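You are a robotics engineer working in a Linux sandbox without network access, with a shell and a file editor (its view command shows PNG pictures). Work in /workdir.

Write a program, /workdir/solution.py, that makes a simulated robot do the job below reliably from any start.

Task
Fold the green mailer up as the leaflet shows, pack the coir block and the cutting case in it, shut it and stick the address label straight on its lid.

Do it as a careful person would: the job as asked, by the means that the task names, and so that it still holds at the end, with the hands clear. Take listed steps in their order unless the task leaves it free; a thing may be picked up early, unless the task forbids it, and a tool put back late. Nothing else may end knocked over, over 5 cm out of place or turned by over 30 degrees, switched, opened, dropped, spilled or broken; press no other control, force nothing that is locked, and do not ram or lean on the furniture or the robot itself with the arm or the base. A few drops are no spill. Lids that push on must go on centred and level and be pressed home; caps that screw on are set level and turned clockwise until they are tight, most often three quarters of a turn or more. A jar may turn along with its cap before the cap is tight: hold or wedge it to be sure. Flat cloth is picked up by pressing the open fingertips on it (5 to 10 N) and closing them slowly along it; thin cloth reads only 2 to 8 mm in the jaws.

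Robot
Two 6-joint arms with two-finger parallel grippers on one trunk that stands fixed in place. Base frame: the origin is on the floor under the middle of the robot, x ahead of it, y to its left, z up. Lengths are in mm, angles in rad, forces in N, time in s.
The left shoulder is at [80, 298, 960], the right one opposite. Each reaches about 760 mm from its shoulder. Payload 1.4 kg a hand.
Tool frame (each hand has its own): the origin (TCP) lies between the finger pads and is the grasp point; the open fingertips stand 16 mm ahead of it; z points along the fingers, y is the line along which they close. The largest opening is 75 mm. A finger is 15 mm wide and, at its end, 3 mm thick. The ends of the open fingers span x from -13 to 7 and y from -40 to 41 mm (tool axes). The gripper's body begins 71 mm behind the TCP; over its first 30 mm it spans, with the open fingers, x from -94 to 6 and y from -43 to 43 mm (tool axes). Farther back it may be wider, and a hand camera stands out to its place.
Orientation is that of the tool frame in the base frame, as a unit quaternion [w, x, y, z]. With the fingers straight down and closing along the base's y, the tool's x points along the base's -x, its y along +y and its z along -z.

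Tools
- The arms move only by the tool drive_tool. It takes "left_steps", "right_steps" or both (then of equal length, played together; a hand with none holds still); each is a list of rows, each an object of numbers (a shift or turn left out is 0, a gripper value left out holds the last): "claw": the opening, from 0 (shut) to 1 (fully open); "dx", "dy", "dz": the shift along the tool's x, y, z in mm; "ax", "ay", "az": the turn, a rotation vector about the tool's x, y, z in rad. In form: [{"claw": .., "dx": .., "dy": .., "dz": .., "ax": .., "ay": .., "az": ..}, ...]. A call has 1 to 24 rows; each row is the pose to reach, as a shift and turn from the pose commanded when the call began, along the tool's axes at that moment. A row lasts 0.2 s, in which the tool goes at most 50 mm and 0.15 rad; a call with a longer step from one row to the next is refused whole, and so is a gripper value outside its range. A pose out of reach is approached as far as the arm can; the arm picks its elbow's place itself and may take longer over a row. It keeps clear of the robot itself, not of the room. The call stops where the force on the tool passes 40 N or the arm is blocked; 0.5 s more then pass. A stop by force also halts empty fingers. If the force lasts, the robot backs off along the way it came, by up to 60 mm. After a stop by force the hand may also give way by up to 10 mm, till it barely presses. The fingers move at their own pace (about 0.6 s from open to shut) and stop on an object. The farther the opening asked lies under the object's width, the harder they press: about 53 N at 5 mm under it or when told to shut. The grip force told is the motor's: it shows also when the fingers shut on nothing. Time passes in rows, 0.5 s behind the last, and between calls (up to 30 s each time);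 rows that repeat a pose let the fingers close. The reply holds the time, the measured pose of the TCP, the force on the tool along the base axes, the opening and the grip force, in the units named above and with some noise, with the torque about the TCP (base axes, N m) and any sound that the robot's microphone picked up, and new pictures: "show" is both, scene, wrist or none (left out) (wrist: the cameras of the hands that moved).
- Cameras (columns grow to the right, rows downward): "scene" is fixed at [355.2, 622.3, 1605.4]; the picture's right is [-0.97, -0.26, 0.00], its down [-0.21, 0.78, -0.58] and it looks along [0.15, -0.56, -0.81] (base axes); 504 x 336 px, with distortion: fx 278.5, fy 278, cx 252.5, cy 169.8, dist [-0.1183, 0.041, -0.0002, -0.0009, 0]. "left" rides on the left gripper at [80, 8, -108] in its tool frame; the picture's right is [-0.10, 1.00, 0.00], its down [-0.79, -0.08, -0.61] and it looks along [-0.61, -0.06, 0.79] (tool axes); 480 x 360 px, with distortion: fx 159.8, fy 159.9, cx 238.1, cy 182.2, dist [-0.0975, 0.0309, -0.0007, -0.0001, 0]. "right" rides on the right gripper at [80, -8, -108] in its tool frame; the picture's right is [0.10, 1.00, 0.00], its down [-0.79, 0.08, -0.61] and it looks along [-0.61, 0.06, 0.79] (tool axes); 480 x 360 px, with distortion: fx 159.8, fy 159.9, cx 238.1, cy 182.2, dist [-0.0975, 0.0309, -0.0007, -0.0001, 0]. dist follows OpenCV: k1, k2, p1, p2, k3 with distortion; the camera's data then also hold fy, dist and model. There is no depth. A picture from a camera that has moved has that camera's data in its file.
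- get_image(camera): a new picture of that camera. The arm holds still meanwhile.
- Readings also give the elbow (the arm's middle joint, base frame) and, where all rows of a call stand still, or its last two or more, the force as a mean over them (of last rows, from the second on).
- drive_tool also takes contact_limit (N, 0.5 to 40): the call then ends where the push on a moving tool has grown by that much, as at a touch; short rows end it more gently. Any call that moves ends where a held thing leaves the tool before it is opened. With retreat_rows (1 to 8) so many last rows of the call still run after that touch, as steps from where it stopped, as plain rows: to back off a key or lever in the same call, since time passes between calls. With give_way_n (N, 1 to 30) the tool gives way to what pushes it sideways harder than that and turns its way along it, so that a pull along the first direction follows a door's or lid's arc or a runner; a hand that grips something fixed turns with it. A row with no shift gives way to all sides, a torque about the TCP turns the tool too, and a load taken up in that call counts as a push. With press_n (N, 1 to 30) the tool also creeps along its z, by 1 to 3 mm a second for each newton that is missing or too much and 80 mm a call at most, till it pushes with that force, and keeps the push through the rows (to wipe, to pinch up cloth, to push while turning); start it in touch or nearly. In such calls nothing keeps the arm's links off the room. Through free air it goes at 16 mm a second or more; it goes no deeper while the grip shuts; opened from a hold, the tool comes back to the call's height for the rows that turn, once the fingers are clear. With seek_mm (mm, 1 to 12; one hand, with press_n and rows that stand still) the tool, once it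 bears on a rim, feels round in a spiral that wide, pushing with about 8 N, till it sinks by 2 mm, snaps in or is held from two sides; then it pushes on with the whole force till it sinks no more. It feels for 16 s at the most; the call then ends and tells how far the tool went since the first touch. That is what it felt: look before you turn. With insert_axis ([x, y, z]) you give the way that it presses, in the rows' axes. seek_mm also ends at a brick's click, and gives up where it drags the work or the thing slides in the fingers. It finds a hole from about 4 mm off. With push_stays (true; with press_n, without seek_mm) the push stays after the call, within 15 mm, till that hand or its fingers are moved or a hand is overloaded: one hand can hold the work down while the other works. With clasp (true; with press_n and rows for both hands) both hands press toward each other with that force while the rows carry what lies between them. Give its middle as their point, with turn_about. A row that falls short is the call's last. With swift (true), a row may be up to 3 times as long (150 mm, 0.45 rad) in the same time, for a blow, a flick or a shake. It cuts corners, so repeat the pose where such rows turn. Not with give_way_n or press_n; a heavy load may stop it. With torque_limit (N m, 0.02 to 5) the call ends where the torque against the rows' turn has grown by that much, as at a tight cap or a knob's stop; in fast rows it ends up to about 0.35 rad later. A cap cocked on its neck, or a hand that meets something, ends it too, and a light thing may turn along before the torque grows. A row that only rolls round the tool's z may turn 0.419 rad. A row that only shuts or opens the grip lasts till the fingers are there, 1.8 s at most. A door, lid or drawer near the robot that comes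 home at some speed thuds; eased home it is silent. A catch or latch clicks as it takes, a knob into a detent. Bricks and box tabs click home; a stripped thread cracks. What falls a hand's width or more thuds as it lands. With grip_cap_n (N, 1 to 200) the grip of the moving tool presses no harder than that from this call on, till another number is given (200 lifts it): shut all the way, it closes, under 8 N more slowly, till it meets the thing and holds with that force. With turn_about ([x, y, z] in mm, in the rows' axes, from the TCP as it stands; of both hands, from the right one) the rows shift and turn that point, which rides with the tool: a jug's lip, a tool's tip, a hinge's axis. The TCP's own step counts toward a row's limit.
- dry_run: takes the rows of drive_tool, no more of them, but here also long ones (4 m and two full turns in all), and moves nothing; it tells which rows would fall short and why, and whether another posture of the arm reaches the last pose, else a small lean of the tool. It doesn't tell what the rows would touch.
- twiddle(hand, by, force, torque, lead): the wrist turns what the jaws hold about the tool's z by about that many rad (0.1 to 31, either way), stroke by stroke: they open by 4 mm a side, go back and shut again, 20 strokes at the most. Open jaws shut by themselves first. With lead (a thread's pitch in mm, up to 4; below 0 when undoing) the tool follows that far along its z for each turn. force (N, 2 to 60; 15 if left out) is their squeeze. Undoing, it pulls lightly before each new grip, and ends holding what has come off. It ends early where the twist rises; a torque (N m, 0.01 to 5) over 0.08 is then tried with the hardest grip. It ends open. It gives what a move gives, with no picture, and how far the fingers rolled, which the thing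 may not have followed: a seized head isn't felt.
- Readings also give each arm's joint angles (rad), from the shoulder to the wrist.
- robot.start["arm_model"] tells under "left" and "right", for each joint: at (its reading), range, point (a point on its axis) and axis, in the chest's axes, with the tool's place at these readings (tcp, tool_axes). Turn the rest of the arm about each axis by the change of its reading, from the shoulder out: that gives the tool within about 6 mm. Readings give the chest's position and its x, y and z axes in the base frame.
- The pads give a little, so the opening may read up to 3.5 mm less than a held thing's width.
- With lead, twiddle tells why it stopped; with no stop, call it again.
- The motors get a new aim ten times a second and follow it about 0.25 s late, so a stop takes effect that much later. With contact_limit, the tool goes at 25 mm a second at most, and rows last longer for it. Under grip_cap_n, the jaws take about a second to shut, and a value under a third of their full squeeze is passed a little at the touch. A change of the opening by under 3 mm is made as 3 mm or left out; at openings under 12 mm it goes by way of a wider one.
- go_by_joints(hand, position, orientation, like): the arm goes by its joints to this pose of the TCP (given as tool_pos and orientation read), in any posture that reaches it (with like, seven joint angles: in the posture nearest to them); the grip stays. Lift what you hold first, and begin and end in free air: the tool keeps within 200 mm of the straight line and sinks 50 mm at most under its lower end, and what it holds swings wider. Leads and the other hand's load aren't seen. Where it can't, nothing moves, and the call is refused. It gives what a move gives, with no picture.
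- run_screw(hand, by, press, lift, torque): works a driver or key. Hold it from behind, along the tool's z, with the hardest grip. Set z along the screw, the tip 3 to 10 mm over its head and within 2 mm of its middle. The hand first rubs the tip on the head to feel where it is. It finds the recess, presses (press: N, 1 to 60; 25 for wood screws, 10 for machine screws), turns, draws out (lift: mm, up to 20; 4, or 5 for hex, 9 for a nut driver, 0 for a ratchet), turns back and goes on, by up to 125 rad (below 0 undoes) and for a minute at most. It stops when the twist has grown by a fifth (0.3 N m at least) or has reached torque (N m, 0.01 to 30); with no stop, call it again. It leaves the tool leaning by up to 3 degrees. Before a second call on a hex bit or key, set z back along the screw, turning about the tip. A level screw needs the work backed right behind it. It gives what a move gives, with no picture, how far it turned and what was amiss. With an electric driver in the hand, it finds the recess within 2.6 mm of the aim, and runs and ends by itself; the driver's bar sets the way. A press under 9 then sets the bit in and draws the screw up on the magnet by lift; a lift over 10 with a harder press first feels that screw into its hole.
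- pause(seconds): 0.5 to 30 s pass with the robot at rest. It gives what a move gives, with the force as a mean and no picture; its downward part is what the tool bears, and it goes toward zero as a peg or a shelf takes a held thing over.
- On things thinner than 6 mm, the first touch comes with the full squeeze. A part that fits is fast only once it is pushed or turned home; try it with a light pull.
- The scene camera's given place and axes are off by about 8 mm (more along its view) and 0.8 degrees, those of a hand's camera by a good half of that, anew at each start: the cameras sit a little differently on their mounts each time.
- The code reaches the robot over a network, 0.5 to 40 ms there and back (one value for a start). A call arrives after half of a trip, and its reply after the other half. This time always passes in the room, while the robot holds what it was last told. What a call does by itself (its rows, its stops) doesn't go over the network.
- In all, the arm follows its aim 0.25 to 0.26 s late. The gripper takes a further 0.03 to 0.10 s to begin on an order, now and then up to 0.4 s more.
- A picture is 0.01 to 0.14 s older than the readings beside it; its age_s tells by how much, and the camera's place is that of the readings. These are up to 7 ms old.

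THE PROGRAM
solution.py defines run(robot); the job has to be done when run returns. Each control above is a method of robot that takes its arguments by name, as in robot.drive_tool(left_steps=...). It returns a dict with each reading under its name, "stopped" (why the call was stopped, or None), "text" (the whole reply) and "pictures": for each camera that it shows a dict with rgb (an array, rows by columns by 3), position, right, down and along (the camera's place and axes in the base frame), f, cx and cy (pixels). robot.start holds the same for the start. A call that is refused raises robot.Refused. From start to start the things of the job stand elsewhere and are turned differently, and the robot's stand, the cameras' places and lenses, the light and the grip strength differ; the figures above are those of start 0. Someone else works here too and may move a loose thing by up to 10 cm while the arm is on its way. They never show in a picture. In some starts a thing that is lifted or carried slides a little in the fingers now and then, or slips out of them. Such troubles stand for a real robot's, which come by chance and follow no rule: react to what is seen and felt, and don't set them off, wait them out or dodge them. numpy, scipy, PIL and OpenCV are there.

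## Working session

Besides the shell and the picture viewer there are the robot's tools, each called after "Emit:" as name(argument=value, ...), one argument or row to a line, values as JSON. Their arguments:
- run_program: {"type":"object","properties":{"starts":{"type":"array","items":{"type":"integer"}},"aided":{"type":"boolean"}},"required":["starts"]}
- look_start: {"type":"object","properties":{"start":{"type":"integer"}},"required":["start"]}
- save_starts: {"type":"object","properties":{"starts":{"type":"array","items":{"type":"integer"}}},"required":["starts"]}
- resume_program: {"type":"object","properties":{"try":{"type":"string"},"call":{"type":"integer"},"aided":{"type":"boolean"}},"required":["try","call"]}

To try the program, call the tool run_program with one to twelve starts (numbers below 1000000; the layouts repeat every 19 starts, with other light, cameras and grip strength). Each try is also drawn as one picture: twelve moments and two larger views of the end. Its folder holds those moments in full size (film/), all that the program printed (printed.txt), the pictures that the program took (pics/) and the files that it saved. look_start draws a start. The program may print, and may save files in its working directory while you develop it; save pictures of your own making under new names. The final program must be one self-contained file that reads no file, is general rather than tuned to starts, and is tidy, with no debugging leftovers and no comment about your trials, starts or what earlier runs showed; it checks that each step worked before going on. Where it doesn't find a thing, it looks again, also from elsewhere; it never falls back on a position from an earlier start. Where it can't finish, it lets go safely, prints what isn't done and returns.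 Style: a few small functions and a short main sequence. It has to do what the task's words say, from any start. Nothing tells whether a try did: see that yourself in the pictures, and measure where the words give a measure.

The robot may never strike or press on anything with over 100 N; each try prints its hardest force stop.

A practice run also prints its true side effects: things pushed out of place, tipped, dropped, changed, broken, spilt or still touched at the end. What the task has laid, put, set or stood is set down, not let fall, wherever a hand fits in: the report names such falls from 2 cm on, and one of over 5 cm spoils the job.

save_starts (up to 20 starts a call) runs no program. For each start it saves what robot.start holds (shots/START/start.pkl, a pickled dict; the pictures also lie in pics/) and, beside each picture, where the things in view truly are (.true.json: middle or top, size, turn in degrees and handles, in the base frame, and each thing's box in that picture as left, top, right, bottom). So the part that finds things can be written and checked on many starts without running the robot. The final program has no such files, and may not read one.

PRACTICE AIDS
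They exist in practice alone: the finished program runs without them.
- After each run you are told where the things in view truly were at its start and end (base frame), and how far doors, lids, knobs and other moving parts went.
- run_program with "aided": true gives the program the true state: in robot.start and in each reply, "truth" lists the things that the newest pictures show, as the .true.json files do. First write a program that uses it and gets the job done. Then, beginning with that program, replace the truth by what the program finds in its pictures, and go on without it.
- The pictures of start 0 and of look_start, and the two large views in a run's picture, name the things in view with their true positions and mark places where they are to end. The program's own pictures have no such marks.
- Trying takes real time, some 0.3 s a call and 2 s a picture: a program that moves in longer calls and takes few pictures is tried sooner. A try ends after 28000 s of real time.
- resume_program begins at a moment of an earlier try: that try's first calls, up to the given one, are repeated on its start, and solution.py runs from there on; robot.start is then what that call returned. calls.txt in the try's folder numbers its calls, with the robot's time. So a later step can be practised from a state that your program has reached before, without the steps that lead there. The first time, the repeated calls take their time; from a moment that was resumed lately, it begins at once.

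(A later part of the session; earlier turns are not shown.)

```bash
cd /workdir && cat src/5_*.py src/6_*.py src/7_*.py
```

```text
# ---------------------------------------------------------------- calibration

def rest(rig, arm):
    """Take a hand up and out to its own side."""
    rig.travel(arm, Way((330, 400 * arm.side, 230), aim(-10, 0, -25 * arm.side), gap=0), ROOM)


def viewpoints(rig, arm, count=9):
    """Widely different postures from which the hand's camera sees the blank."""
    sight = unit(rig.random.normal(0, 0.6, (3000, 3)) * vec(1, 1, 0) - Z)
    cameras = tool(sight, rig.random.normal(size=sight.shape)) @ turn(X, -12)
    eyes = arm.frame(30 * X) - sight * rig.random.uniform(230, 340, (len(sight), 1))
    q = arm.joints(eyes + cameras @ arm.mount.inverse.p, cameras @ arm.mount.inverse.R)
    q = q[arm.reaches(q, 10)]
    q = q[clearance(arm.spheres(q), cKDTree(rig.obstacles(arm))).min(1) > 55]
    chosen = [arm.wanted]
    while len(chosen) <= count:
        chosen.append(q[norm(q[:, None] - chosen, axis=2).min(1).argmax()])
    for i in range(1, count):
        chosen[i:] = sorted(chosen[i:], key=lambda q: sweep(q - chosen[i - 1]))
    return chosen[1:]


def survey(rig, arm):
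    """Joint readings, each with a picture whose camera's pose is found relative to the blank."""
    shots = []
    for q in viewpoints(rig, arm):
        rig.travel_to_joints(arm, q, 0)
        view = rig.view(arm)
        seen = search_mailer(view, arm.frame, {}, {}, 64, 15)
        if seen.match > 0.7 and seen.count > 100:
            view.pose = seen.pose.inverse @ view.pose
            shots.append((arm.at, view))
    rest(rig, arm)
    return shots


def solve_calibration(rig, shots):
    """Fit each arm's joint offsets and camera mount, and the blank's pose; return the typical misfit."""
    mounts, guess = [arm.mount for arm in rig.arms], rig.left.frame
    doubt = np.r_[[0.02] * 3, [0.06] * 3, 5, 5, 7, [0.4] * 3, 4, 4, 6]

    def misfits(x):
        rig.put_mailer(flat(*x[30:]))
        errors = []
        for arm, mount, own, taken in zip(rig.arms, mounts, x[:30].reshape(2, 15) * doubt, shots):
            arm.offset, arm.mount = own[:6], mount @ Pose(own[6:9], turn(own[9:12]))
            middle = vec(450, 150 * arm.side, 800)           # amid the work, the fingertips are read nearly right
            arm.shift = own[12:] + middle - forward(arm.side, backward(arm.side, middle, aim()) + arm.offset)[0]
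            for q, view in taken:
                error = arm.frame.inverse @ arm.pose(q) @ arm.mount @ view.pose.inverse
                errors += [error.p, turn_of(error.R) / 0.25]
        return np.concatenate(errors + [x[:30]])

    fit = least_squares(misfits, np.r_[np.zeros(30), guess.p[:2], guess.yaw], loss='soft_l1', f_scale=1.5, max_nfev=30)
    return np.percentile(abs(misfits(fit.x)[:-30]), 90)


def calibrate(rig):
    """Find the blank, then learn from many views of it where the hands truly are."""
    pictures = rig.robot.start['pictures'].values()
    sightings = [search_mailer(View(picture, camera_pose(picture)), flat(440, 60), {}, {}, 200, 180) for picture in pictures]
    rig.put_mailer(levelled(max(sightings, key=Sighting.worth).pose))
    for arm in rig.arms:
        rest(rig, arm)
    shots = [survey(rig, arm) for arm in rig.arms]
    solve_calibration(rig, shots)
    views = [view for taken in shots for _, view in taken]
    for view in views:
        view.pose = rig.left.frame @ view.pose
    rig.edge = table_edge(views, 100)


# ---------------------------------------------------------------- picking and placing

def find_thing(rig, name):
    """Look for a thing from above its side of the table, from one place after another."""
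    arm, height = (rig.right, 75) if name == 'label' else (rig.left, 0)
    spots = [(430, 370), (540, 290), (380, 450), (500, 160)]
    for i in np.roll(range(len(spots)), -rig.tries):
        x, y = spots[i]
        rig.travel(arm, Way((x, y * arm.side, 230 + height / 2), aim((400 - x) / 6), gap=0), ROOM)
        pose, score = search_thing(rig.view(arm), name, flat(460, 330 * arm.side, 0, height), 232)
        if score > 0.45:
            rig.things[name] = pose
            return pose
    raise Trouble(f'the {name} was not found')


GRIPS = [(abs(pitch) / 12 + abs(cant) / 3, Way((4 + 30 * sin(abs(cant))) * Z, turn(X, cant) @ aim(pitch, 0, roll)))
         for cant, pitch, roll in product((0, -6, 6, -12, 12), sorted(range(-30, 31, 6), key=abs), (0, 180))]
HALF_TURN = Pose(NIL, turn(Z, 180))


def plan_grip(rig, pose, goal, grips=GRIPS):
    """How the left hand best takes a thing across its width, and which way round it comes to a goal."""
    plans = [(min(ease(rig, rig.left, grip, pose, end), 7) - cost, grip, end)
             for cost, grip in grips for end in (goal, goal @ HALF_TURN)]
    return max(plans, key=lambda plan: plan[0])


def hover(rig, name, goal, grips):
    """Bring the open left hand right over a thing; return its pose, the grip and the pose at the goal."""
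    for _ in range(4):
        guess = rig.things.get(name) or find_thing(rig, name)
        _, grip, end = plan_grip(rig, guess, goal, grips)
        rig.travel(rig.left, Way(60 * Z, grip.R, gap=72), guess)
        pose, score = search_thing(rig.view(rig.left), name, guess, 64)
        rig.things[name] = pose if score > 0.5 else find_thing(rig, name)
        if score > 0.5 and norm(pose.p - guess.p) < 15 and abs(wrap(pose.yaw - guess.yaw, 180)) < 15:
            return flat(*pose.p[:2], guess.yaw + wrap(pose.yaw - guess.yaw, 180)), grip, end
    raise Trouble(f'the {name} could not be made out')


def check_held(rig, name):
    if abs(rig.left.width - 2 * SIZES[name][1]) > 6:
        raise Trouble(f'the {name} is not in the hand')


def pick(rig, name, pose, grip):
    arm = rig.left
    del rig.things[name]
    rig.go(arm, Way(32 * Z, grip.R), frame=pose)
    rig.settle(arm)
    rig.go(arm, grip, frame=pose, step=6)
    if pose.inverse(arm.pose(arm.at).p)[2] > grip.p[2] + 7:
        raise Trouble(f'the fingers did not get round the {name}')
    rig.go(arm, Way(gap=0), Way(), Way(), Way(), Way(), grip_cap_n=12)
    check_held(rig, name)
    arm.holds = name


def bring(rig, grip, start, goal):
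    """Carry what the left hand holds from pose to pose, as low as the other things allow."""
    line = np.linspace(start.p, goal.p, 12)
    lift = 28 if cKDTree(rig.fixtures()).query(line)[0].min() < 75 else 14
    rig.go(rig.left, Way(grip.p + lift * Z), frame=start, step=12)
    rig.settle(rig.left)
    via = turn(Z, -bearing(line[6] - shoulder(1)))
    rolls = [bearing(via @ frame.R @ grip.R @ -X) for frame in (start, goal)]
    routes = [[Way(ROOM.inverse(p) + grip.p + lift * Z, turn(Z, (rolls[1] - rolls[0]) * t ** power) @ start.R @ grip.R)
               for p, t in zip(line, np.linspace(0, 1, 12))] for power in (1, 3, 0.4)]
    rig.go(rig.left, *max(routes, key=lambda ways: min(ease(rig, rig.left, way, ROOM) for way in ways)), frame=ROOM)


def set_down(rig, name, grip, pose):
    arm = rig.left
    rig.go(arm, Way(grip.p + 12 * Z, grip.R), frame=pose, step=12)
    rig.go(arm, grip, Way(push=-2 * Z), Way(push=-2 * Z), frame=pose, step=5)
    check_held(rig, name)
    arm.holds = None
    rig.go(arm, Way(gap=arm.width + 6), Way(), grip_cap_n=200)
    rig.go(arm, Way(grip.p + 25 * Z), Way(75 * Z), frame=pose)


def nearness(name, pose, other, other_pose):
    return cKDTree(top_points(other, other_pose)).query(top_points(name, pose))[0].min()


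def parking_spots(rig):
    return [flat(max(rig.edge + 45, 370) + dx, 505, 90) for dx in (0, 100)]


def park(rig, name, spot):
    pose, grip, spot = hover(rig, name, spot, GRIPS)
    pick(rig, name, pose, grip)
    bring(rig, grip, pose, spot)
    set_down(rig, name, grip, spot)
    rig.things[name] = spot


def find_feeder(rig):
    rig.feeder = feeder_points(find_thing(rig, 'label'))
    rest(rig, rig.right)


def clear_table(rig):
    """Put block and case aside, out of the blank's way."""
    spots = parking_spots(rig)
    for name in CONTENTS:
        find_thing(rig, name)
    for _ in CONTENTS:
        moves = [(name, spot, other) for name, other in (CONTENTS, CONTENTS[::-1]) for spot in spots
                 if min(norm(rig.things[name].p - spot.p) for spot in spots) > 25]
        if moves:
            name, spot, _ = max(moves, key=lambda move: min(nearness(*move, rig.things[move[2]]), 35)
                                - norm(rig.things[move[0]].p - move[1].p) / 100)
            park(rig, name, spot)


# ---------------------------------------------------------------- front and back wall

def swing(out, angle):
    """For a panel that points to `out` when flat: the direction along it and its inner normal at an angle."""
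    return out * cos(angle) + Z * sin(angle), Z * cos(angle) - out * sin(angle)


def touch_down(point):
    return [Way(point + height * Z) for height in (18, 11, 6, 3, 0)]


def press(rig, arm, point, R, side=NIL):
    """Hold the card down with the shut fingertips."""
    rig.travel(arm, Way(vec(*point, 50), R, gap=0))
    rig.go(arm, *touch_down(vec(*point, 3)), Way(push=-14 * Z), Way(push=side - 14 * Z))
    arm.holds, arm.grasped = 'floor', 0


def lift_off(rig, arm, height=40):
    rig.go(arm, Way(), Way(arm.here().p + height * Z))
    arm.holds = None


def pinch(rig, arm, part, thickness=2.3):
    rig.go(arm, Way(gap=0), Way(), grip_cap_n=200)
    if abs(arm.width - thickness) > 1 + thickness / 5:
        raise Trouble(f'the {part} is not in the {arm.name} hand')
    arm.holds, arm.grasped = part, arm.width


def let_go(rig, arm, gap=40, distance=70):
    rig.go(arm, Way(gap=gap), Way(), behind(arm.here(), distance))
    arm.holds = None


MIDDLE = Pose(32 * X, np.eye(3))
FAR_PAIRS = [((0, 150), (0, -150)), ((-80, 115), (80, -115)), ((80, 115), (-80, -115)),
             ((-80, 115), (160, -105)), ((160, 105), (-80, -115)), ((232, 0), (-85, 0))]


def outstretched(arm, p):
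    """The easiest way for a hand to point down at a place."""
    outward = p - shoulder(arm.side)
    return turn(Z, bearing(outward)) @ aim(-np.clip((norm(outward[:2]) - 330) * 0.17, 0, 60))


def plan_stroke(rig, start, goal):
    """How far towards a goal two fingertips far apart can take the blank: its end pose and their tracks."""
    def plan(pair, share):
        frames = [part_way(start @ MIDDLE, goal @ MIDDLE, t) @ MIDDLE.inverse for t in np.linspace(0, share, 7)]
        tracks = {arm: np.array([frame((*point, 3)) for frame in frames]) for arm, point in zip(rig.arms, pair)}
        spare = [min(ease(rig, arm, Way(NIL, outstretched(arm, track[3])), *[Pose(p, np.eye(3)) for p in track[::3]]),
                     track[:, 0].min() - rig.edge - 15) for arm, track in tracks.items()]
        apart = (tracks[rig.left] - tracks[rig.right])[:, 1].min()
        return min(*spare, (apart - 120) / 5, 8) + 6 * share + apart / 300, frames[-1], tracks

    return max((plan(pair[::order], share) for pair, order, share in product(FAR_PAIRS, (1, -1), (1.05, .75, .5, .3))),
               key=lambda plan: plan[0])[1:]


def stroke(rig, goal):
    """Press two fingertips on the flat blank and slide it towards a pose."""
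    start, paths = levelled(rig.left.frame), {}
    end, tracks = plan_stroke(rig, start, goal)
    for arm, track in tracks.items():
        points = ROOM.inverse(track)
        rig.travel(arm, Way(points[0] + 60 * Z, outstretched(arm, track[3]), gap=0), ROOM)
        pushes = [4 * unit(b - a) - 8 * Z for a, b in zip(points, points[1:])]
        paths[arm] = [*touch_down(points[0]), Way(push=-8 * Z), Way(push=pushes[0]),
                      *[Way(p, push=push) for p, push in zip(points[1:], pushes)],
                      Way(push=-8 * Z), Way(), Way(points[-1] + 90 * Z)]
    rig.look(rig.left)
    if norm(rig.left.frame.p - start.p) < 20:
        rig.move({arm: path[:6] for arm, path in paths.items()}, ROOM)
        rig.move({arm: path[6:-3] for arm, path in paths.items()}, ROOM, 12)
        rig.move({arm: path[-3:] for arm, path in paths.items()}, ROOM)
        rig.put_mailer(part_way(start, end, 0.85))
        rig.look(rig.left)


def slide_blank(rig, goal):
    """Turn the blank where there is room for that, then bring it to its goal."""
    middle = vec(max(rig.edge + 115, 410), np.clip(rig.feeder[:, 1].max() + 260, 70, 170))
    for _ in range(16):
        now = rig.left.frame
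        angle, miss = wrap(goal.yaw - now.yaw), goal.p - now.p
        if abs(angle) < 6 and abs(miss[0]) < 10 and abs(miss[1]) < 18:
            return
        if abs(angle) < 40:
            stroke(rig, goal @ Pose(NIL, turn(Z, np.clip(angle, -5, 5))))
        else:
            room = norm((now @ MIDDLE).p[:2] - middle) < 60
            stroke(rig, flat(*middle, now.yaw + room * np.clip(angle, -55, 55)) @ MIDDLE.inverse)
    raise Trouble('the blank would not slide')


def on_front(angle, v, r=30, floor=0, skew=0, **more):
    """Jaws round the front wall, which stands at an angle to the table."""
    along = swing(-X, angle)[0]
    return Way(vec(51.5, v, 1.5) + 103 * swing(-X, floor)[0] + r * along, tool(-along * cos(skew) - Y * sin(skew), Y), **more)


def under_front(u, z):
    """The lower of the open fingers at a place under the front wall."""
    return Way(vec(u, -60, z) + swing(-X, 28)[1] * 37.5, aim(-62, 0, -90), gap=75)


def take_front(rig):
    """Rock the blank over the table's edge and take the front wall as it comes up."""
    left, right = rig.arms
    work = {right: [under_front(-135, 60), under_front(-85, 10), on_front(24, -60, floor=8)]}
    slide_blank(rig, best_spot(rig, flat(rig.edge + 112, 80, 58), work, (0, 90, 16)))
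    rig.travel(right, under_front(-135, 60))
    rig.look(right)
    overhang = np.clip(rig.edge - 207, 22, 40)
    point = ROOM.inverse(left.frame.p + left.frame.R[:, 1] * (left.frame.p[0] - rig.edge + overhang) / -left.frame.R[0, 1])
    cramp = np.clip((340 - rig.edge) / 100, 0, 1)
    rig.travel(left, Way(point + 60 * Z, aim(5 + 15 * cramp, 15 + 15 * cramp, -62), gap=0), ROOM)
    rig.go(left, Way(point + 8 * Z), frame=ROOM)
    rig.settle(left)
    rig.go(left, Way(point + (3 - 0.42 * overhang - 3 * rig.tries) * Z, push=-1.5 * Z), frame=ROOM, step=4)
    rig.go(right, under_front(-135, 20), under_front(-85, 10), step=12)
    up = left.here().p
    rig.move({left: [Way(up + 14 * Z), Way(up + 74 * Z)], right: [Way(), Way(gap=0)]}, step=10)
    pinch(rig, right, 'front wall')
    rig.go(right, on_front(24, -60, floor=8))
    rig.bend({'floor': 8, 'back': 8, 'front': 16}, 8)


def front_work(angle, r=32, **more):
    return on_front(angle, 30 + (r - 32) * 0.36, r, skew=20, **more)


def on_flap(angle, **more):
    """The left jaws round the flap's corner, with back wall and lid standing at an angle."""
    along = swing(X, angle)[0]
    return Way(vec(51.5, 50, 1.5) + 180 * along, tool(-cos(55) * along - sin(55) * Y, Y), **more)


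def crease_walls(rig):
    """Crease both walls with the right hand, so that the front wall and the lid stand off the table."""
    left, right = rig.arms
    holder = aim(5, 28, -90)
    rig.travel(left, Way((72, -20, 120), holder))
    rig.look(left)
    work = {right: [on_front(24, -60), on_front(55, -60, floor=45), on_front(82, -60)],
            left: [Way(vec(72, -20, 3), holder), front_work(60, floor=19), front_work(152)]}
    rig.carry(right, best_spot(rig, flat(450, 80, 58), work))
    rig.travel(left, Way((72, -20, 120), holder))
    rig.look(left)
    press(rig, left, (72, -20), holder, -X)
    rig.go(right, *[on_front(floor + 10, -60, floor=floor) for floor in (15, 30, 45)], step=12)
    rig.pause(4)
    rig.go(right, on_front(35, -60, floor=25), step=12)
    lift_off(rig, left, 30)
    rig.go(left, Way((50, 140, 150)))
    rig.go(right, on_front(35, -60, floor=10), on_front(35, -60, push=-2 * Z),
           *[on_front(angle, -60, push=-3.5 * Z) for angle in (50, 65, 82)])
    rig.go(right, on_front(65, -60), on_front(45, -60))
    let_go(rig, right)
    rig.bend({'floor': 16, 'back': 16, 'front': 36}, 10)
    rest(rig, right)


def fold_front(rig):
    """Fold the front wall far over, so that it springs back to upright."""
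    left = rig.left
    rig.travel(left, front_work(80, 110, floor=19, gap=40))
    rig.look(left)
    floor = rig.angles['floor']
    angle = rig.angles['front'] + floor
    rig.go(left, front_work(angle + 10, 75, floor=floor), front_work(angle, floor=floor))
    pinch(rig, left, 'front wall')
    rig.go(left, front_work(angle), *[front_work(a, push=-Z * (7 if a > 125 else 3.5)) for a in np.linspace(angle + 10, 152, 7)])
    rig.pause(5)
    rig.go(left, *[front_work(a, push=-Z) for a in (135, 115, 91)])
    work = {left: [on_flap(19), behind(on_flap(29), 70), on_flap(90), on_flap(146)], rig.right: [Way(vec(8, -50, 3), FLOOR_HOLDER)]}
    rig.bend({'front': 85, 'left front ear': -12, 'right front ear': -12})
    rig.carry(left, best_spot(rig, flat(430, 50, 65), work))
    rig.go(left, Way(gap=50), front_work(100, 110, floor=floor))
    left.holds = None
    rig.look(left)


FLOOR_HOLDER = aim(-14, 10, -90)


def fold_back(rig):
    """Fold the back wall far over by the lid's flap; the left hand keeps the flap."""
    left, right = rig.arms
    rig.travel(left, behind(on_flap(60), 90, gap=40))
    rig.travel(right, Way((8, -50, 100), FLOOR_HOLDER, gap=0))
    rig.look(right)
    press(rig, right, (8, -50), FLOOR_HOLDER, X)
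    rig.bend({'floor': 0}, 0.01)
    rig.look(left)
    angle = rig.angles['back']
    rig.travel(left, behind(on_flap(angle + 10), 70))
    rig.go(left, behind(on_flap(angle), 65), on_flap(angle))
    pinch(rig, left, 'flap')
    rig.go(left, *[on_flap(a, push=1.6 * swing(X, a)[1]) for a in np.linspace(angle + 10, 96, 8)])
    lift_off(rig, right, 20)
    rig.go(right, Way((-10, -60, 80)), Way((-90, -110, 110), aim(-25, 10, -80)))
    rig.bend({'back': 96})
    rest(rig, right)
    rig.go(left, *[on_flap(a, push=-Z * (5 if a > 130 else 3)) for a in (96, 105, 115, 125, 135, 146)])
    rig.pause(6)
    rig.go(left, *[on_flap(a, push=-Z) for a in (135, 120, 105, 89)])
    rig.bend({'back': 85})
    rig.bend({'lid': 5, 'flap': 0}, 3)
```

```bash
cd /workdir && cat src/8_*.py src/8p*.py src/8q*.py src/9_*.py
```

```text
# ---------------------------------------------------------------- ears and side walls

def on_ear(arm, end, wall, angle, r=38, up=0, off=5, force=0):
    """The shut fingertips behind an ear of the front wall (end -1) or the back wall (end 1)."""
    s, (along, inward) = arm.side, swing(end * X, wall)
    ear, normal = s * Y * cos(angle) + inward * sin(angle), inward * cos(angle) - s * Y * sin(angle)
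    leans = ((-35, -22, -21), (32, 32, 22), (55, 68, 80)) if end > 0 else ((-35, -12, 0), (25, 30, 28), (60, 70, 75))
    lean_u, lean_v, roll = (np.interp(angle, (0, 90, 150), values) for values in leans)
    return Way(vec(51.5 * end, 92.4 * s, 1.5 + up) + 14 * along + r * ear - off * normal,
               aim(lean_u, lean_v * s, roll * s), 0, force * normal)


def fold_ear(rig, arm, wall):
    """Sweep an ear far into the box, so that it springs back to square."""
    end, name = 1 if wall == 'back' else -1, f'{arm.name} {wall} ear'
    rig.travel(arm, on_ear(arm, end, rig.angles[wall], -12, 100, 90, 14))
    rig.look(arm)
    way = partial(on_ear, arm, end, rig.angles[wall])
    rig.go(arm, way(-12, 60, 15, 14), way(-12, off=14))
    rig.go(arm, *[way(angle, force=2 if angle < 30 else 1.2) for angle in (0, 25, 50, 70, 90, 110, 130, 152 + 2 * end)], step=10)
    rig.pause(4)
    rig.go(arm, way(125, force=1), way(100), way(80), way(80, up=70, off=40), step=12)
    rig.bend({name: 88})


def before_front(arm, angle, up=0, **more):
    along, inward = swing(-X, angle)
    return Way(vec(-51.5, 55 * arm.side, 1.5 + up) + 40 * along - 5 * inward, aim(-30, 20 * arm.side, -90 * arm.side), **more)


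def seat_front(rig, arm):
    """Push the front wall upright."""
    rig.travel(arm, before_front(arm, 50, 70, gap=0))
    rig.go(arm, before_front(arm, 55), before_front(arm, 91, push=1.5 * X), step=8)
    rig.go(arm, before_front(arm, 60), before_front(arm, 60, 70), step=10)


def side_tool(arm, angle):
    return turn(X, -arm.side * np.interp(angle, (0, 90, 150), (48, 25, 0)))


def beside(arm, v, z):
    return Way(vec(-5, v * arm.side, z), side_tool(arm, 0) @ aim(-30), gap=0)


def under_side(arm, angle):
    """The shut fingertips under the end of a side panel, which stands at an angle."""
    along, inward = swing(arm.side * Y, angle)
    p = vec(-5, 95.7 * arm.side, 1.5) + 106 * along - (4 + 17 * np.tan(np.radians(max(47 - angle, 0)))) * inward
    return Way(p, side_tool(arm, angle) @ aim(-30), push=1.6 * inward)


def fork(arm, angle):
    """One finger leads the inner wall over to an angle, while the other keeps outside the outer wall."""
    s, (along, inward) = arm.side, swing(arm.side * Y, angle)
    finger = vec(np.interp(angle, (130, 190), (-5, 26)), 94 * s, 62) + 37 * along - 3 * inward
    gap = np.interp(angle, (195, 230, 255), (118, 106, 100)) - finger[1] * s if angle > 180 else 60
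    R = side_tool(arm, angle) @ aim(-np.interp(angle, (130, 190), (30, 44)))
    return Way(finger + s * R[:, 1] * gap / 2, R, gap,
               np.interp(angle, (90, 150), (2, 3.5)) * (inward if angle < 180 else -Z * cos(angle - 180)))


def astride(arm, z, u=26, lean=44, **more):
    """The jaws astride a side wall."""
    return Way(vec(u, 92 * arm.side, z), aim(-lean), **more)


def tilted_up(holder, hold):
    """The holding hand's waypoint that lifts the far side panel off the table."""
    pivot, R = 100 * holder.side * Y, turn(X, -8 * holder.side)
    return Way(pivot + R @ (hold.p - pivot) + (26 if holder.holds == 'flap' else 8) * Z, R @ hold.R)


def set_back(rig, angle):
    """Lead the held flap so that it stands at an angle to the floor as the right hand sees it."""
    left = rig.left
    left.frame = flat(*rig.right.frame.p[:2], left.frame.yaw)
    left.frame.p += left.frame.R[:, 1] * (left.here().p[1] - on_flap(angle).p[1])
    rig.go(left, on_flap(angle, push=-7 * Z), step=6)
    rig.bend({'back': angle - 3})


def roll_side(rig, arm):
    """Raise a side panel and roll it over the ears."""
    holder, side = rig.other(arm), arm.name + ' '
    hold = holder.here()
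    rig.travel(arm, beside(arm, 250, 60))
    rig.look(arm)
    rig.go(holder, Way(push=-Z), tilted_up(holder, hold))
    rig.go(arm, beside(arm, 245, 12), beside(arm, 200, 10), step=12)
    rig.go(holder, hold, Way(push=-8 * Z), step=10)
    rig.bend({side + 'outer': 7, side + 'top': 4, side + 'inner': 4}, 4)
    rig.look(arm)
    if holder.holds == 'flap':
        set_back(rig, 91)
    rig.go(arm, *[under_side(arm, angle) for angle in (12, 25, 40, 55, 70, 85)], step=12)
    rig.go(arm, *[fork(arm, angle) for angle in (92, 110, 130, 150)], step=8)
    rig.go(arm, *[fork(arm, angle) for angle in (165, 180, 195)], step=8)
    rig.bend({side + 'outer': 86, side + 'top': 75, side + 'inner': 35}, 15)
    rig.look(arm)
    rig.go(arm, *[fork(arm, angle) for angle in (210, 225, 240)], step=8)
    rig.bend({side + part: 90 for part in ('outer', 'top', 'inner')}, 1)


def lock_side(rig, arm):
    """Pinch the side wall and press its top down till the tab clicks into the floor."""
    rig.go(arm, Way(vec(26, 90 * arm.side, 22), gap=24), astride(arm, 22, gap=12), Way(gap=0), step=8, grip_cap_n=200)
    rig.go(arm, Way(), Way(), grip_cap_n=4)
    rig.heard = ''
    rig.go(arm, astride(arm, 11), step=4)
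    arm.lever = vec(6, 0, -77)
    for force in (5, 10, 15):
        rig.go(arm, Way(push=-force * Z))
    rig.go(arm, Way(push=-3 * Z, gap=24), Way(), astride(arm, 25, 20), grip_cap_n=200)
    arm.lever = NIL
    if 'click' not in rig.heard:
        raise Trouble(f'the {arm.name} side wall did not click')


def on_wall(arm, **more):
    return astride(arm, 30, -5, 36, **more)


def side_work(arm):
    return ([on_ear(arm, end, 85, angle) for end in (-1, 1) for angle in (0, 90, 150)]
            + [beside(arm, 250, 12), under_side(arm, 45), under_side(arm, 88), fork(arm, 150), fork(arm, 195), astride(arm, 11)])


def fold_right(rig):
    """Fold in the right ears and roll the right side wall, while the left hand holds the flap."""
    left, right = rig.arms
    work = {right: side_work(right) + [before_front(right, 55)], left: [on_flap(83), tilted_up(left, on_flap(90))]}
    rig.carry(left, best_spot(rig, flat(425, 140, 24), work))
    rig.go(left, Way(push=-7 * Z))
    rig.bend({'back': 78}, 10)
    rig.travel(right, beside(right, 250, 100))
    rig.look(right)
    set_back(rig, 85)
    for wall in ('back', 'front'):
        fold_ear(rig, right, wall)
    seat_front(rig, right)
    set_back(rig, 91)
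    roll_side(rig, right)
    lock_side(rig, right)
    rig.go(right, on_wall(right))
    pinch(rig, right, 'wall', 8.6)


def fold_left(rig):
    """Fold in the left ears and roll the left side wall, while the right hand holds the right one."""
    left, right = rig.arms
    let_go(rig, left, distance=80)
    rig.travel(left, Way((0, 260, 200), aim(-20, 30, 60)))
    work = {left: side_work(left), right: [on_wall(right), tilted_up(right, on_wall(right))]}
    rig.carry(right, best_spot(rig, flat(430, 110, -6), work))
    rig.go(right, Way(push=-8 * Z))
    for wall in ('back', 'front'):
        fold_ear(rig, left, wall)
    roll_side(rig, left)
    lock_side(rig, left)
    rig.go(left, on_wall(left))
    pinch(rig, left, 'wall', 8.6)
    rig.bend({name: 89 for name in PANELS if 'ear' in name or name in ('front', 'back')}, 1.5)
    let_go(rig, right, 36, 100)
    rest(rig, right)


# ---------------------------------------------------------------- packing and shutting

def take_wall(rig, arm):
    if arm.holds != 'wall':
        rig.travel(arm, behind(on_wall(arm), 70, gap=36))
        rig.look(arm)
        rig.go(arm, behind(on_wall(arm), 55), on_wall(arm), step=15)
        pinch(rig, arm, 'wall', 8.6)


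def turn_for_packing(rig):
    """Turn the box so that its front faces the things and its lid is out of the wrist's way."""
    left = rig.left
    take_wall(rig, left)
    inside = [Way(vec(u, 0, z), aim(0, 0, 90)) for u, z in ((0, 7), (0, 80), (-110, 20))]
    rig.carry(left, best_spot(rig, flat(440, 170, -105), {left: inside + [on_wall(left), behind(on_wall(left), 70)]}))
    let_go(rig, left, 36, 60)


def pack(rig, name, height):
    """Lay a thing into the middle of the box."""
    left, upright = rig.left, GRIPS[:2]
    rig.travel(left, Way((-60, 0, 130), aim(0, 0, 90), gap=72))
    rig.look(left)
    box = levelled(left.frame)
    before = box @ Pose(-110 * X, turn(Z, 90))
    if plan_grip(rig, rig.things.get(name) or find_thing(rig, name), before, upright)[0] < 3:
        others = [rig.things[other].p for other in CONTENTS if other != name and other in rig.things]
        park(rig, name, max(parking_spots(rig), key=lambda spot: min([norm(spot.p - p) for p in others] + [99])))
    pose, grip, before = hover(rig, name, before, upright)
    pick(rig, name, pose, grip)
    bring(rig, grip, pose, before)
    inside = Pose(left.frame((-1, 0, height)), before.R)
    rig.go(left, Way((-105, 0, 76)), Way((-1, 0, 76)))
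    rig.settle(left)
    set_down(rig, name, grip, inside)


def pack_block(rig):
    pack(rig, 'coir block', 3)


def pack_case(rig):
    pack(rig, 'cutting case', 20)


def wing_tool(arm):
    lean = 70 if arm.side > 0 else 55
    return tool(vec(0, -arm.side * sin(lean), -cos(lean)), -Z)


def on_wing(arm, angle, force=0, behind_lid=7):
    """One finger leads a wing round to an angle, while the other keeps behind the upright lid."""
    along, inward = arm.side * Y * cos(angle) - X * sin(angle), -X * cos(angle) - arm.side * Y * sin(angle)
    finger = vec(51.5, 85 * arm.side, 108) + 33 * along - np.interp(angle, (0, 90), (4, 2)) * inward
    gap = 50 if angle < 90 else 53 + behind_lid - finger[0]
    return Way(finger + X * gap / 2, wing_tool(arm), gap, force * inward)


def lid_frame(rig, arm):
    """The frame in which the lid, as last seen, stands upright."""
    lid = list(PANELS).index('lid')
    now, upright = (Pose(*(part[lid] for part in folded(pose, angles)))
                    for pose, angles in ((arm.frame, rig.angles), (Pose(NIL, np.eye(3)), {'back': 90})))
    return now @ upright.inverse


def fold_wing(rig, arm):
    """Fold a wing flat against the lid and keep both pinched."""
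    way = partial(on_wing, arm)
    rig.travel(arm, behind(way(-18), 55), lid_frame(rig, arm))
    rig.look(arm)
    lid = lid_frame(rig, arm)
    rig.go(arm, behind(way(-18), 45), way(-18), frame=lid)
    rig.go(arm, way(0, 6), way(20, 6), *[way(angle, 4.8) for angle in (45, 70, 90, 110)], way(130), frame=lid, step=8)
    rig.go(arm, way(145, 0, 5), way(160, 0, 3), way(172, 0, 1), Way((49.5, 52 * arm.side, 108), gap=0), Way(),
           frame=lid, step=8, grip_cap_n=25)
    rig.pause(6)
    arm.holds, arm.grasped = 'lid', arm.width
    rig.bend({arm.name + ' wing': 172}, 1)


def fold_wings(rig):
    left, right = rig.arms
    take_wall(rig, left)
    work = {arm: [behind(on_wing(arm, -18), 55), on_wing(arm, 90), on_wing(arm, 172)] for arm in rig.arms}
    work[left].append(on_wall(left))
    rig.carry(left, best_spot(rig, flat(455, 10, 2), work))
    fold_wing(rig, right)
    let_go(rig, left, 36, 80)
    fold_wing(rig, left)
    let_go(rig, right, 14)
    rig.bend({'right wing': 105})


def holding_lid(arm, angle, **more):
    hinge, R = vec(51.5, 0, 60.8), turn(Y, -angle)
    return Way(hinge + R @ vec(-2, 52 * arm.side, 47.2), R @ wing_tool(arm), **more)


def on_lid(lid, flap, r, lean, off=4, force=0):
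    """The right fingertips on the flap (r > 0 from its hinge) or on the lid (r < 0)."""
    along, inward = swing(X, 90 + lid + flap * (r > 0))
    p = vec(51.5, 0, 60.8) + 99.4 * swing(X, 90 + lid)[0] + r * along - off * inward
    return Way(p, aim(-lean, -20, 75), 0, force * inward)


def bend_flap(rig, *stages):
    """The right hand presses the flap round, while the left holds the lid against that."""
    pushing = [on_lid(*stage, force=6) for stage in stages]
    holding = [holding_lid(rig.left, stage[0]) for stage in stages]
    for push, hold in zip(pushing, holding):
        against = -push.push * vec(1, 1, 0)
        hold.push, hold.twist = against - 4 * Z, np.cross(push.p - hold.p, against) * Z
    rig.move({rig.left: holding, rig.right: pushing}, step=8)


def shut_lid(rig):
    """Bend the flap, lead it in behind the front wall and press the lid home."""
    left, right = rig.arms
    work = {left: [holding_lid(left, 0), holding_lid(left, 67), behind(holding_lid(left, 60), 100)],
            right: [on_lid(45, 0, 44, 10, 50), on_lid(40, 116, 34, 36), on_lid(67, 116, 28, 40), on_lid(90, 0, -30, 10)]}
    rig.go(left, holding_lid(left, 0), grip_cap_n=200)
    rig.carry(left, best_spot(rig, flat(485, 5, 2), work))
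    rig.go(left, *[holding_lid(left, angle, push=-5 * Z) for angle in (0, 15, 30, 45)], step=10)
    rig.bend({'lid': 45}, 8)
    rig.travel(right, on_lid(45, 0, 44, 10, 50))
    rig.look(right)
    rig.go(right, on_lid(45, 0, 44, 10, 6), step=12)
    bend_flap(rig, (45, 10, 44, 10), (45, 30, 44, 12), (45, 55, 42, 15))
    bend_flap(rig, (42, 80, 40, 25), (40, 100, 36, 32), (40, 116, 34, 36))
    bend_flap(rig, (50, 116, 32, 38), (57, 116, 30, 40))
    bend_flap(rig, (67, 116, 28, 40))
    rig.move({left: [holding_lid(left, 67, push=-4 * Z)], right: [on_lid(67, 100, 25, 40, 14)]})
    rig.go(right, Way((-65, 0, 125), aim(-25, -20, 75)), Way((-20, 0, 125)), on_lid(66, 0, -30, 10, force=2), step=12)
    out = holding_lid(left, 66, gap=14)
    left.holds = None
    rig.go(left, out, behind(out, 45, gap=24), behind(holding_lid(left, 60), 100), step=10)
    rig.go(right, *[on_lid(angle, 0, -30, 10, force=4) for angle in (75, 83, 90)], on_lid(90, 0, -30, 10, force=8), step=8)
    rig.pause(5)
    lift_off(rig, right, 80)
    rig.bend({'flap': 90, 'left wing': 95, 'right wing': 95}, 1)
    rig.bend({'lid': 88}, 10)
    rig.look(right)
    if rig.angles['lid'] < 84:
        raise Trouble('the lid did not stay shut')


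# ---------------------------------------------------------------- the label

LID_TOP = 61


def on_label(corner, heading, pitch, z=0, **more):
    """The right jaws round a free corner of the label, in the label's frame."""
    return Way(vec(-20, 41 * corner, z), turn(Z, heading) @ aim(pitch - 90, 0, -90 * corner), **more)


def laying(corner, heading, z=5):
    return on_label(corner, heading, 13 + abs(heading) / 8, z)


def plan_label(rig, label):
    """The corner, heading and pitch at which to take the label, and its place on the lid."""
    def plan(corner, skew, pitch, flip):
        heading, place = -corner * skew, Pose(LID_TOP * Z, turn(Z, flip))
        grip = on_label(corner, heading, pitch)
        spare = [ease(rig, rig.right, way, label) for way in (grip, behind(grip, 45), replace(grip, p=grip.p + vec(18, 0, 48)))]
        spare += [ease(rig, rig.right, behind(laying(corner, heading), back), rig.right.frame @ place) for back in (0, 40)]
        return min(*spare, 7) - abs(skew) / 30 - pitch / 4, corner, heading, pitch, place

    options = product((-1, 1), range(-15, 91, 15), (15, 22, 30), (0, 180))
    return max((plan(*option) for option in options), key=lambda plan: plan[0])[1:]


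def take_label(rig):
    """Peel the label off its feeder by a corner."""
    right = rig.right
    label = find_thing(rig, 'label')
    corner, heading, pitch, place = rig.label_plan = plan_label(rig, label)
    grip = on_label(corner, heading, pitch, gap=20)
    rig.travel(right, behind(grip, 45), label)
    rig.settle(right)
    label = search_thing(rig.view(right), 'label', label, 16, 10)[0]
    rig.go(right, behind(grip, 40), grip, frame=label, step=10)
    rig.go(right, Way(gap=0), Way(), grip_cap_n=200)
    right.holds, right.grasped = 'label', 0
    peel = ((0, 0, 5), (2, 0, 11), (6, 0, 18), (10, 3, 26), (14, 6, 36), (18, 10, 48), (10, 20, 70))
    rig.go(right, *[Way(grip.p + vec(u, -corner * v, z)) for u, v, z in peel], frame=label, step=4)


def dab(rig, point, frame, force=6):
    rig.go(rig.left, Way(point + 20 * Z), *touch_down(point)[1:], Way(push=-force * Z), Way(push=-force * Z), frame=frame)


def stick_label(rig):
    """Hold the label over the lid, set it straight, lay it on and dab it down."""
    left, right = rig.arms
    corner, heading, _, place = rig.label_plan
    way = partial(laying, corner, heading)
    rig.travel(right, way(60), right.frame @ place)
    rig.go(right, way(32), frame=right.frame @ place)
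    rig.settle(right)
    rig.travel(left, Way((15, 10, 150), aim(-10, 25, -70), gap=0))
    rig.look(left)
    pose, score = search_thing(rig.view(left), 'label on green', left.frame @ place @ Pose(18 * Z, np.eye(3)), 24, 20)
    rig.go(right, way(5), frame=right.frame @ place, step=4)
    dab(rig, vec(15, 0, 1), left.frame @ place, 8)
    rig.go(right, replace(way(7), gap=8), Way(), frame=right.frame @ place)
    right.holds = None
    rig.go(right, behind(way(7), 25), behind(way(45), 50), frame=right.frame @ place, step=5)
    rest(rig, right)
    for point in ((-5, 0), (-25, 0), (-25, -40), (-25, 38), (25, 38), (25, -40)):
        lift_off(rig, left, 20)
        dab(rig, vec(*point, 1), left.frame @ place)
    lift_off(rig, left, 80)
    search_thing(rig.view(left), 'label on green', left.frame @ place, 24, 20)
    rest(rig, left)


# ---------------------------------------------------------------- the job

STEPS = (calibrate, find_feeder, clear_table, take_front, crease_walls, fold_front, fold_back, fold_right, fold_left,
         turn_for_packing, pack_block, pack_case, fold_wings, shut_lid, take_label, stick_label)


def withdraw(rig):
    """Let go of everything and take both hands away."""
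    for arm in rig.arms:
        arm.lever, arm.holds = NIL, None
        rig.go(arm, Way(gap=min(arm.width + 20, 75)), Way(), grip_cap_n=200)
        away = behind(arm.here(), 70)
        rig.go(arm, away, step=12)
    for arm in rig.arms:
        rest(rig, arm)


def attempt(rig, step):
    for rig.tries in range(5):
        try:
            return step(rig)
        except Trouble as trouble:
            print(f'{step.__name__}: {trouble}')
            if step not in (clear_table, pack_block, pack_case, take_front):
                raise
            withdraw(rig)
    raise Trouble('it failed five times')


def run(robot):
    rig = Rig(robot)
    for step in STEPS:
        attempt(rig, step)
```

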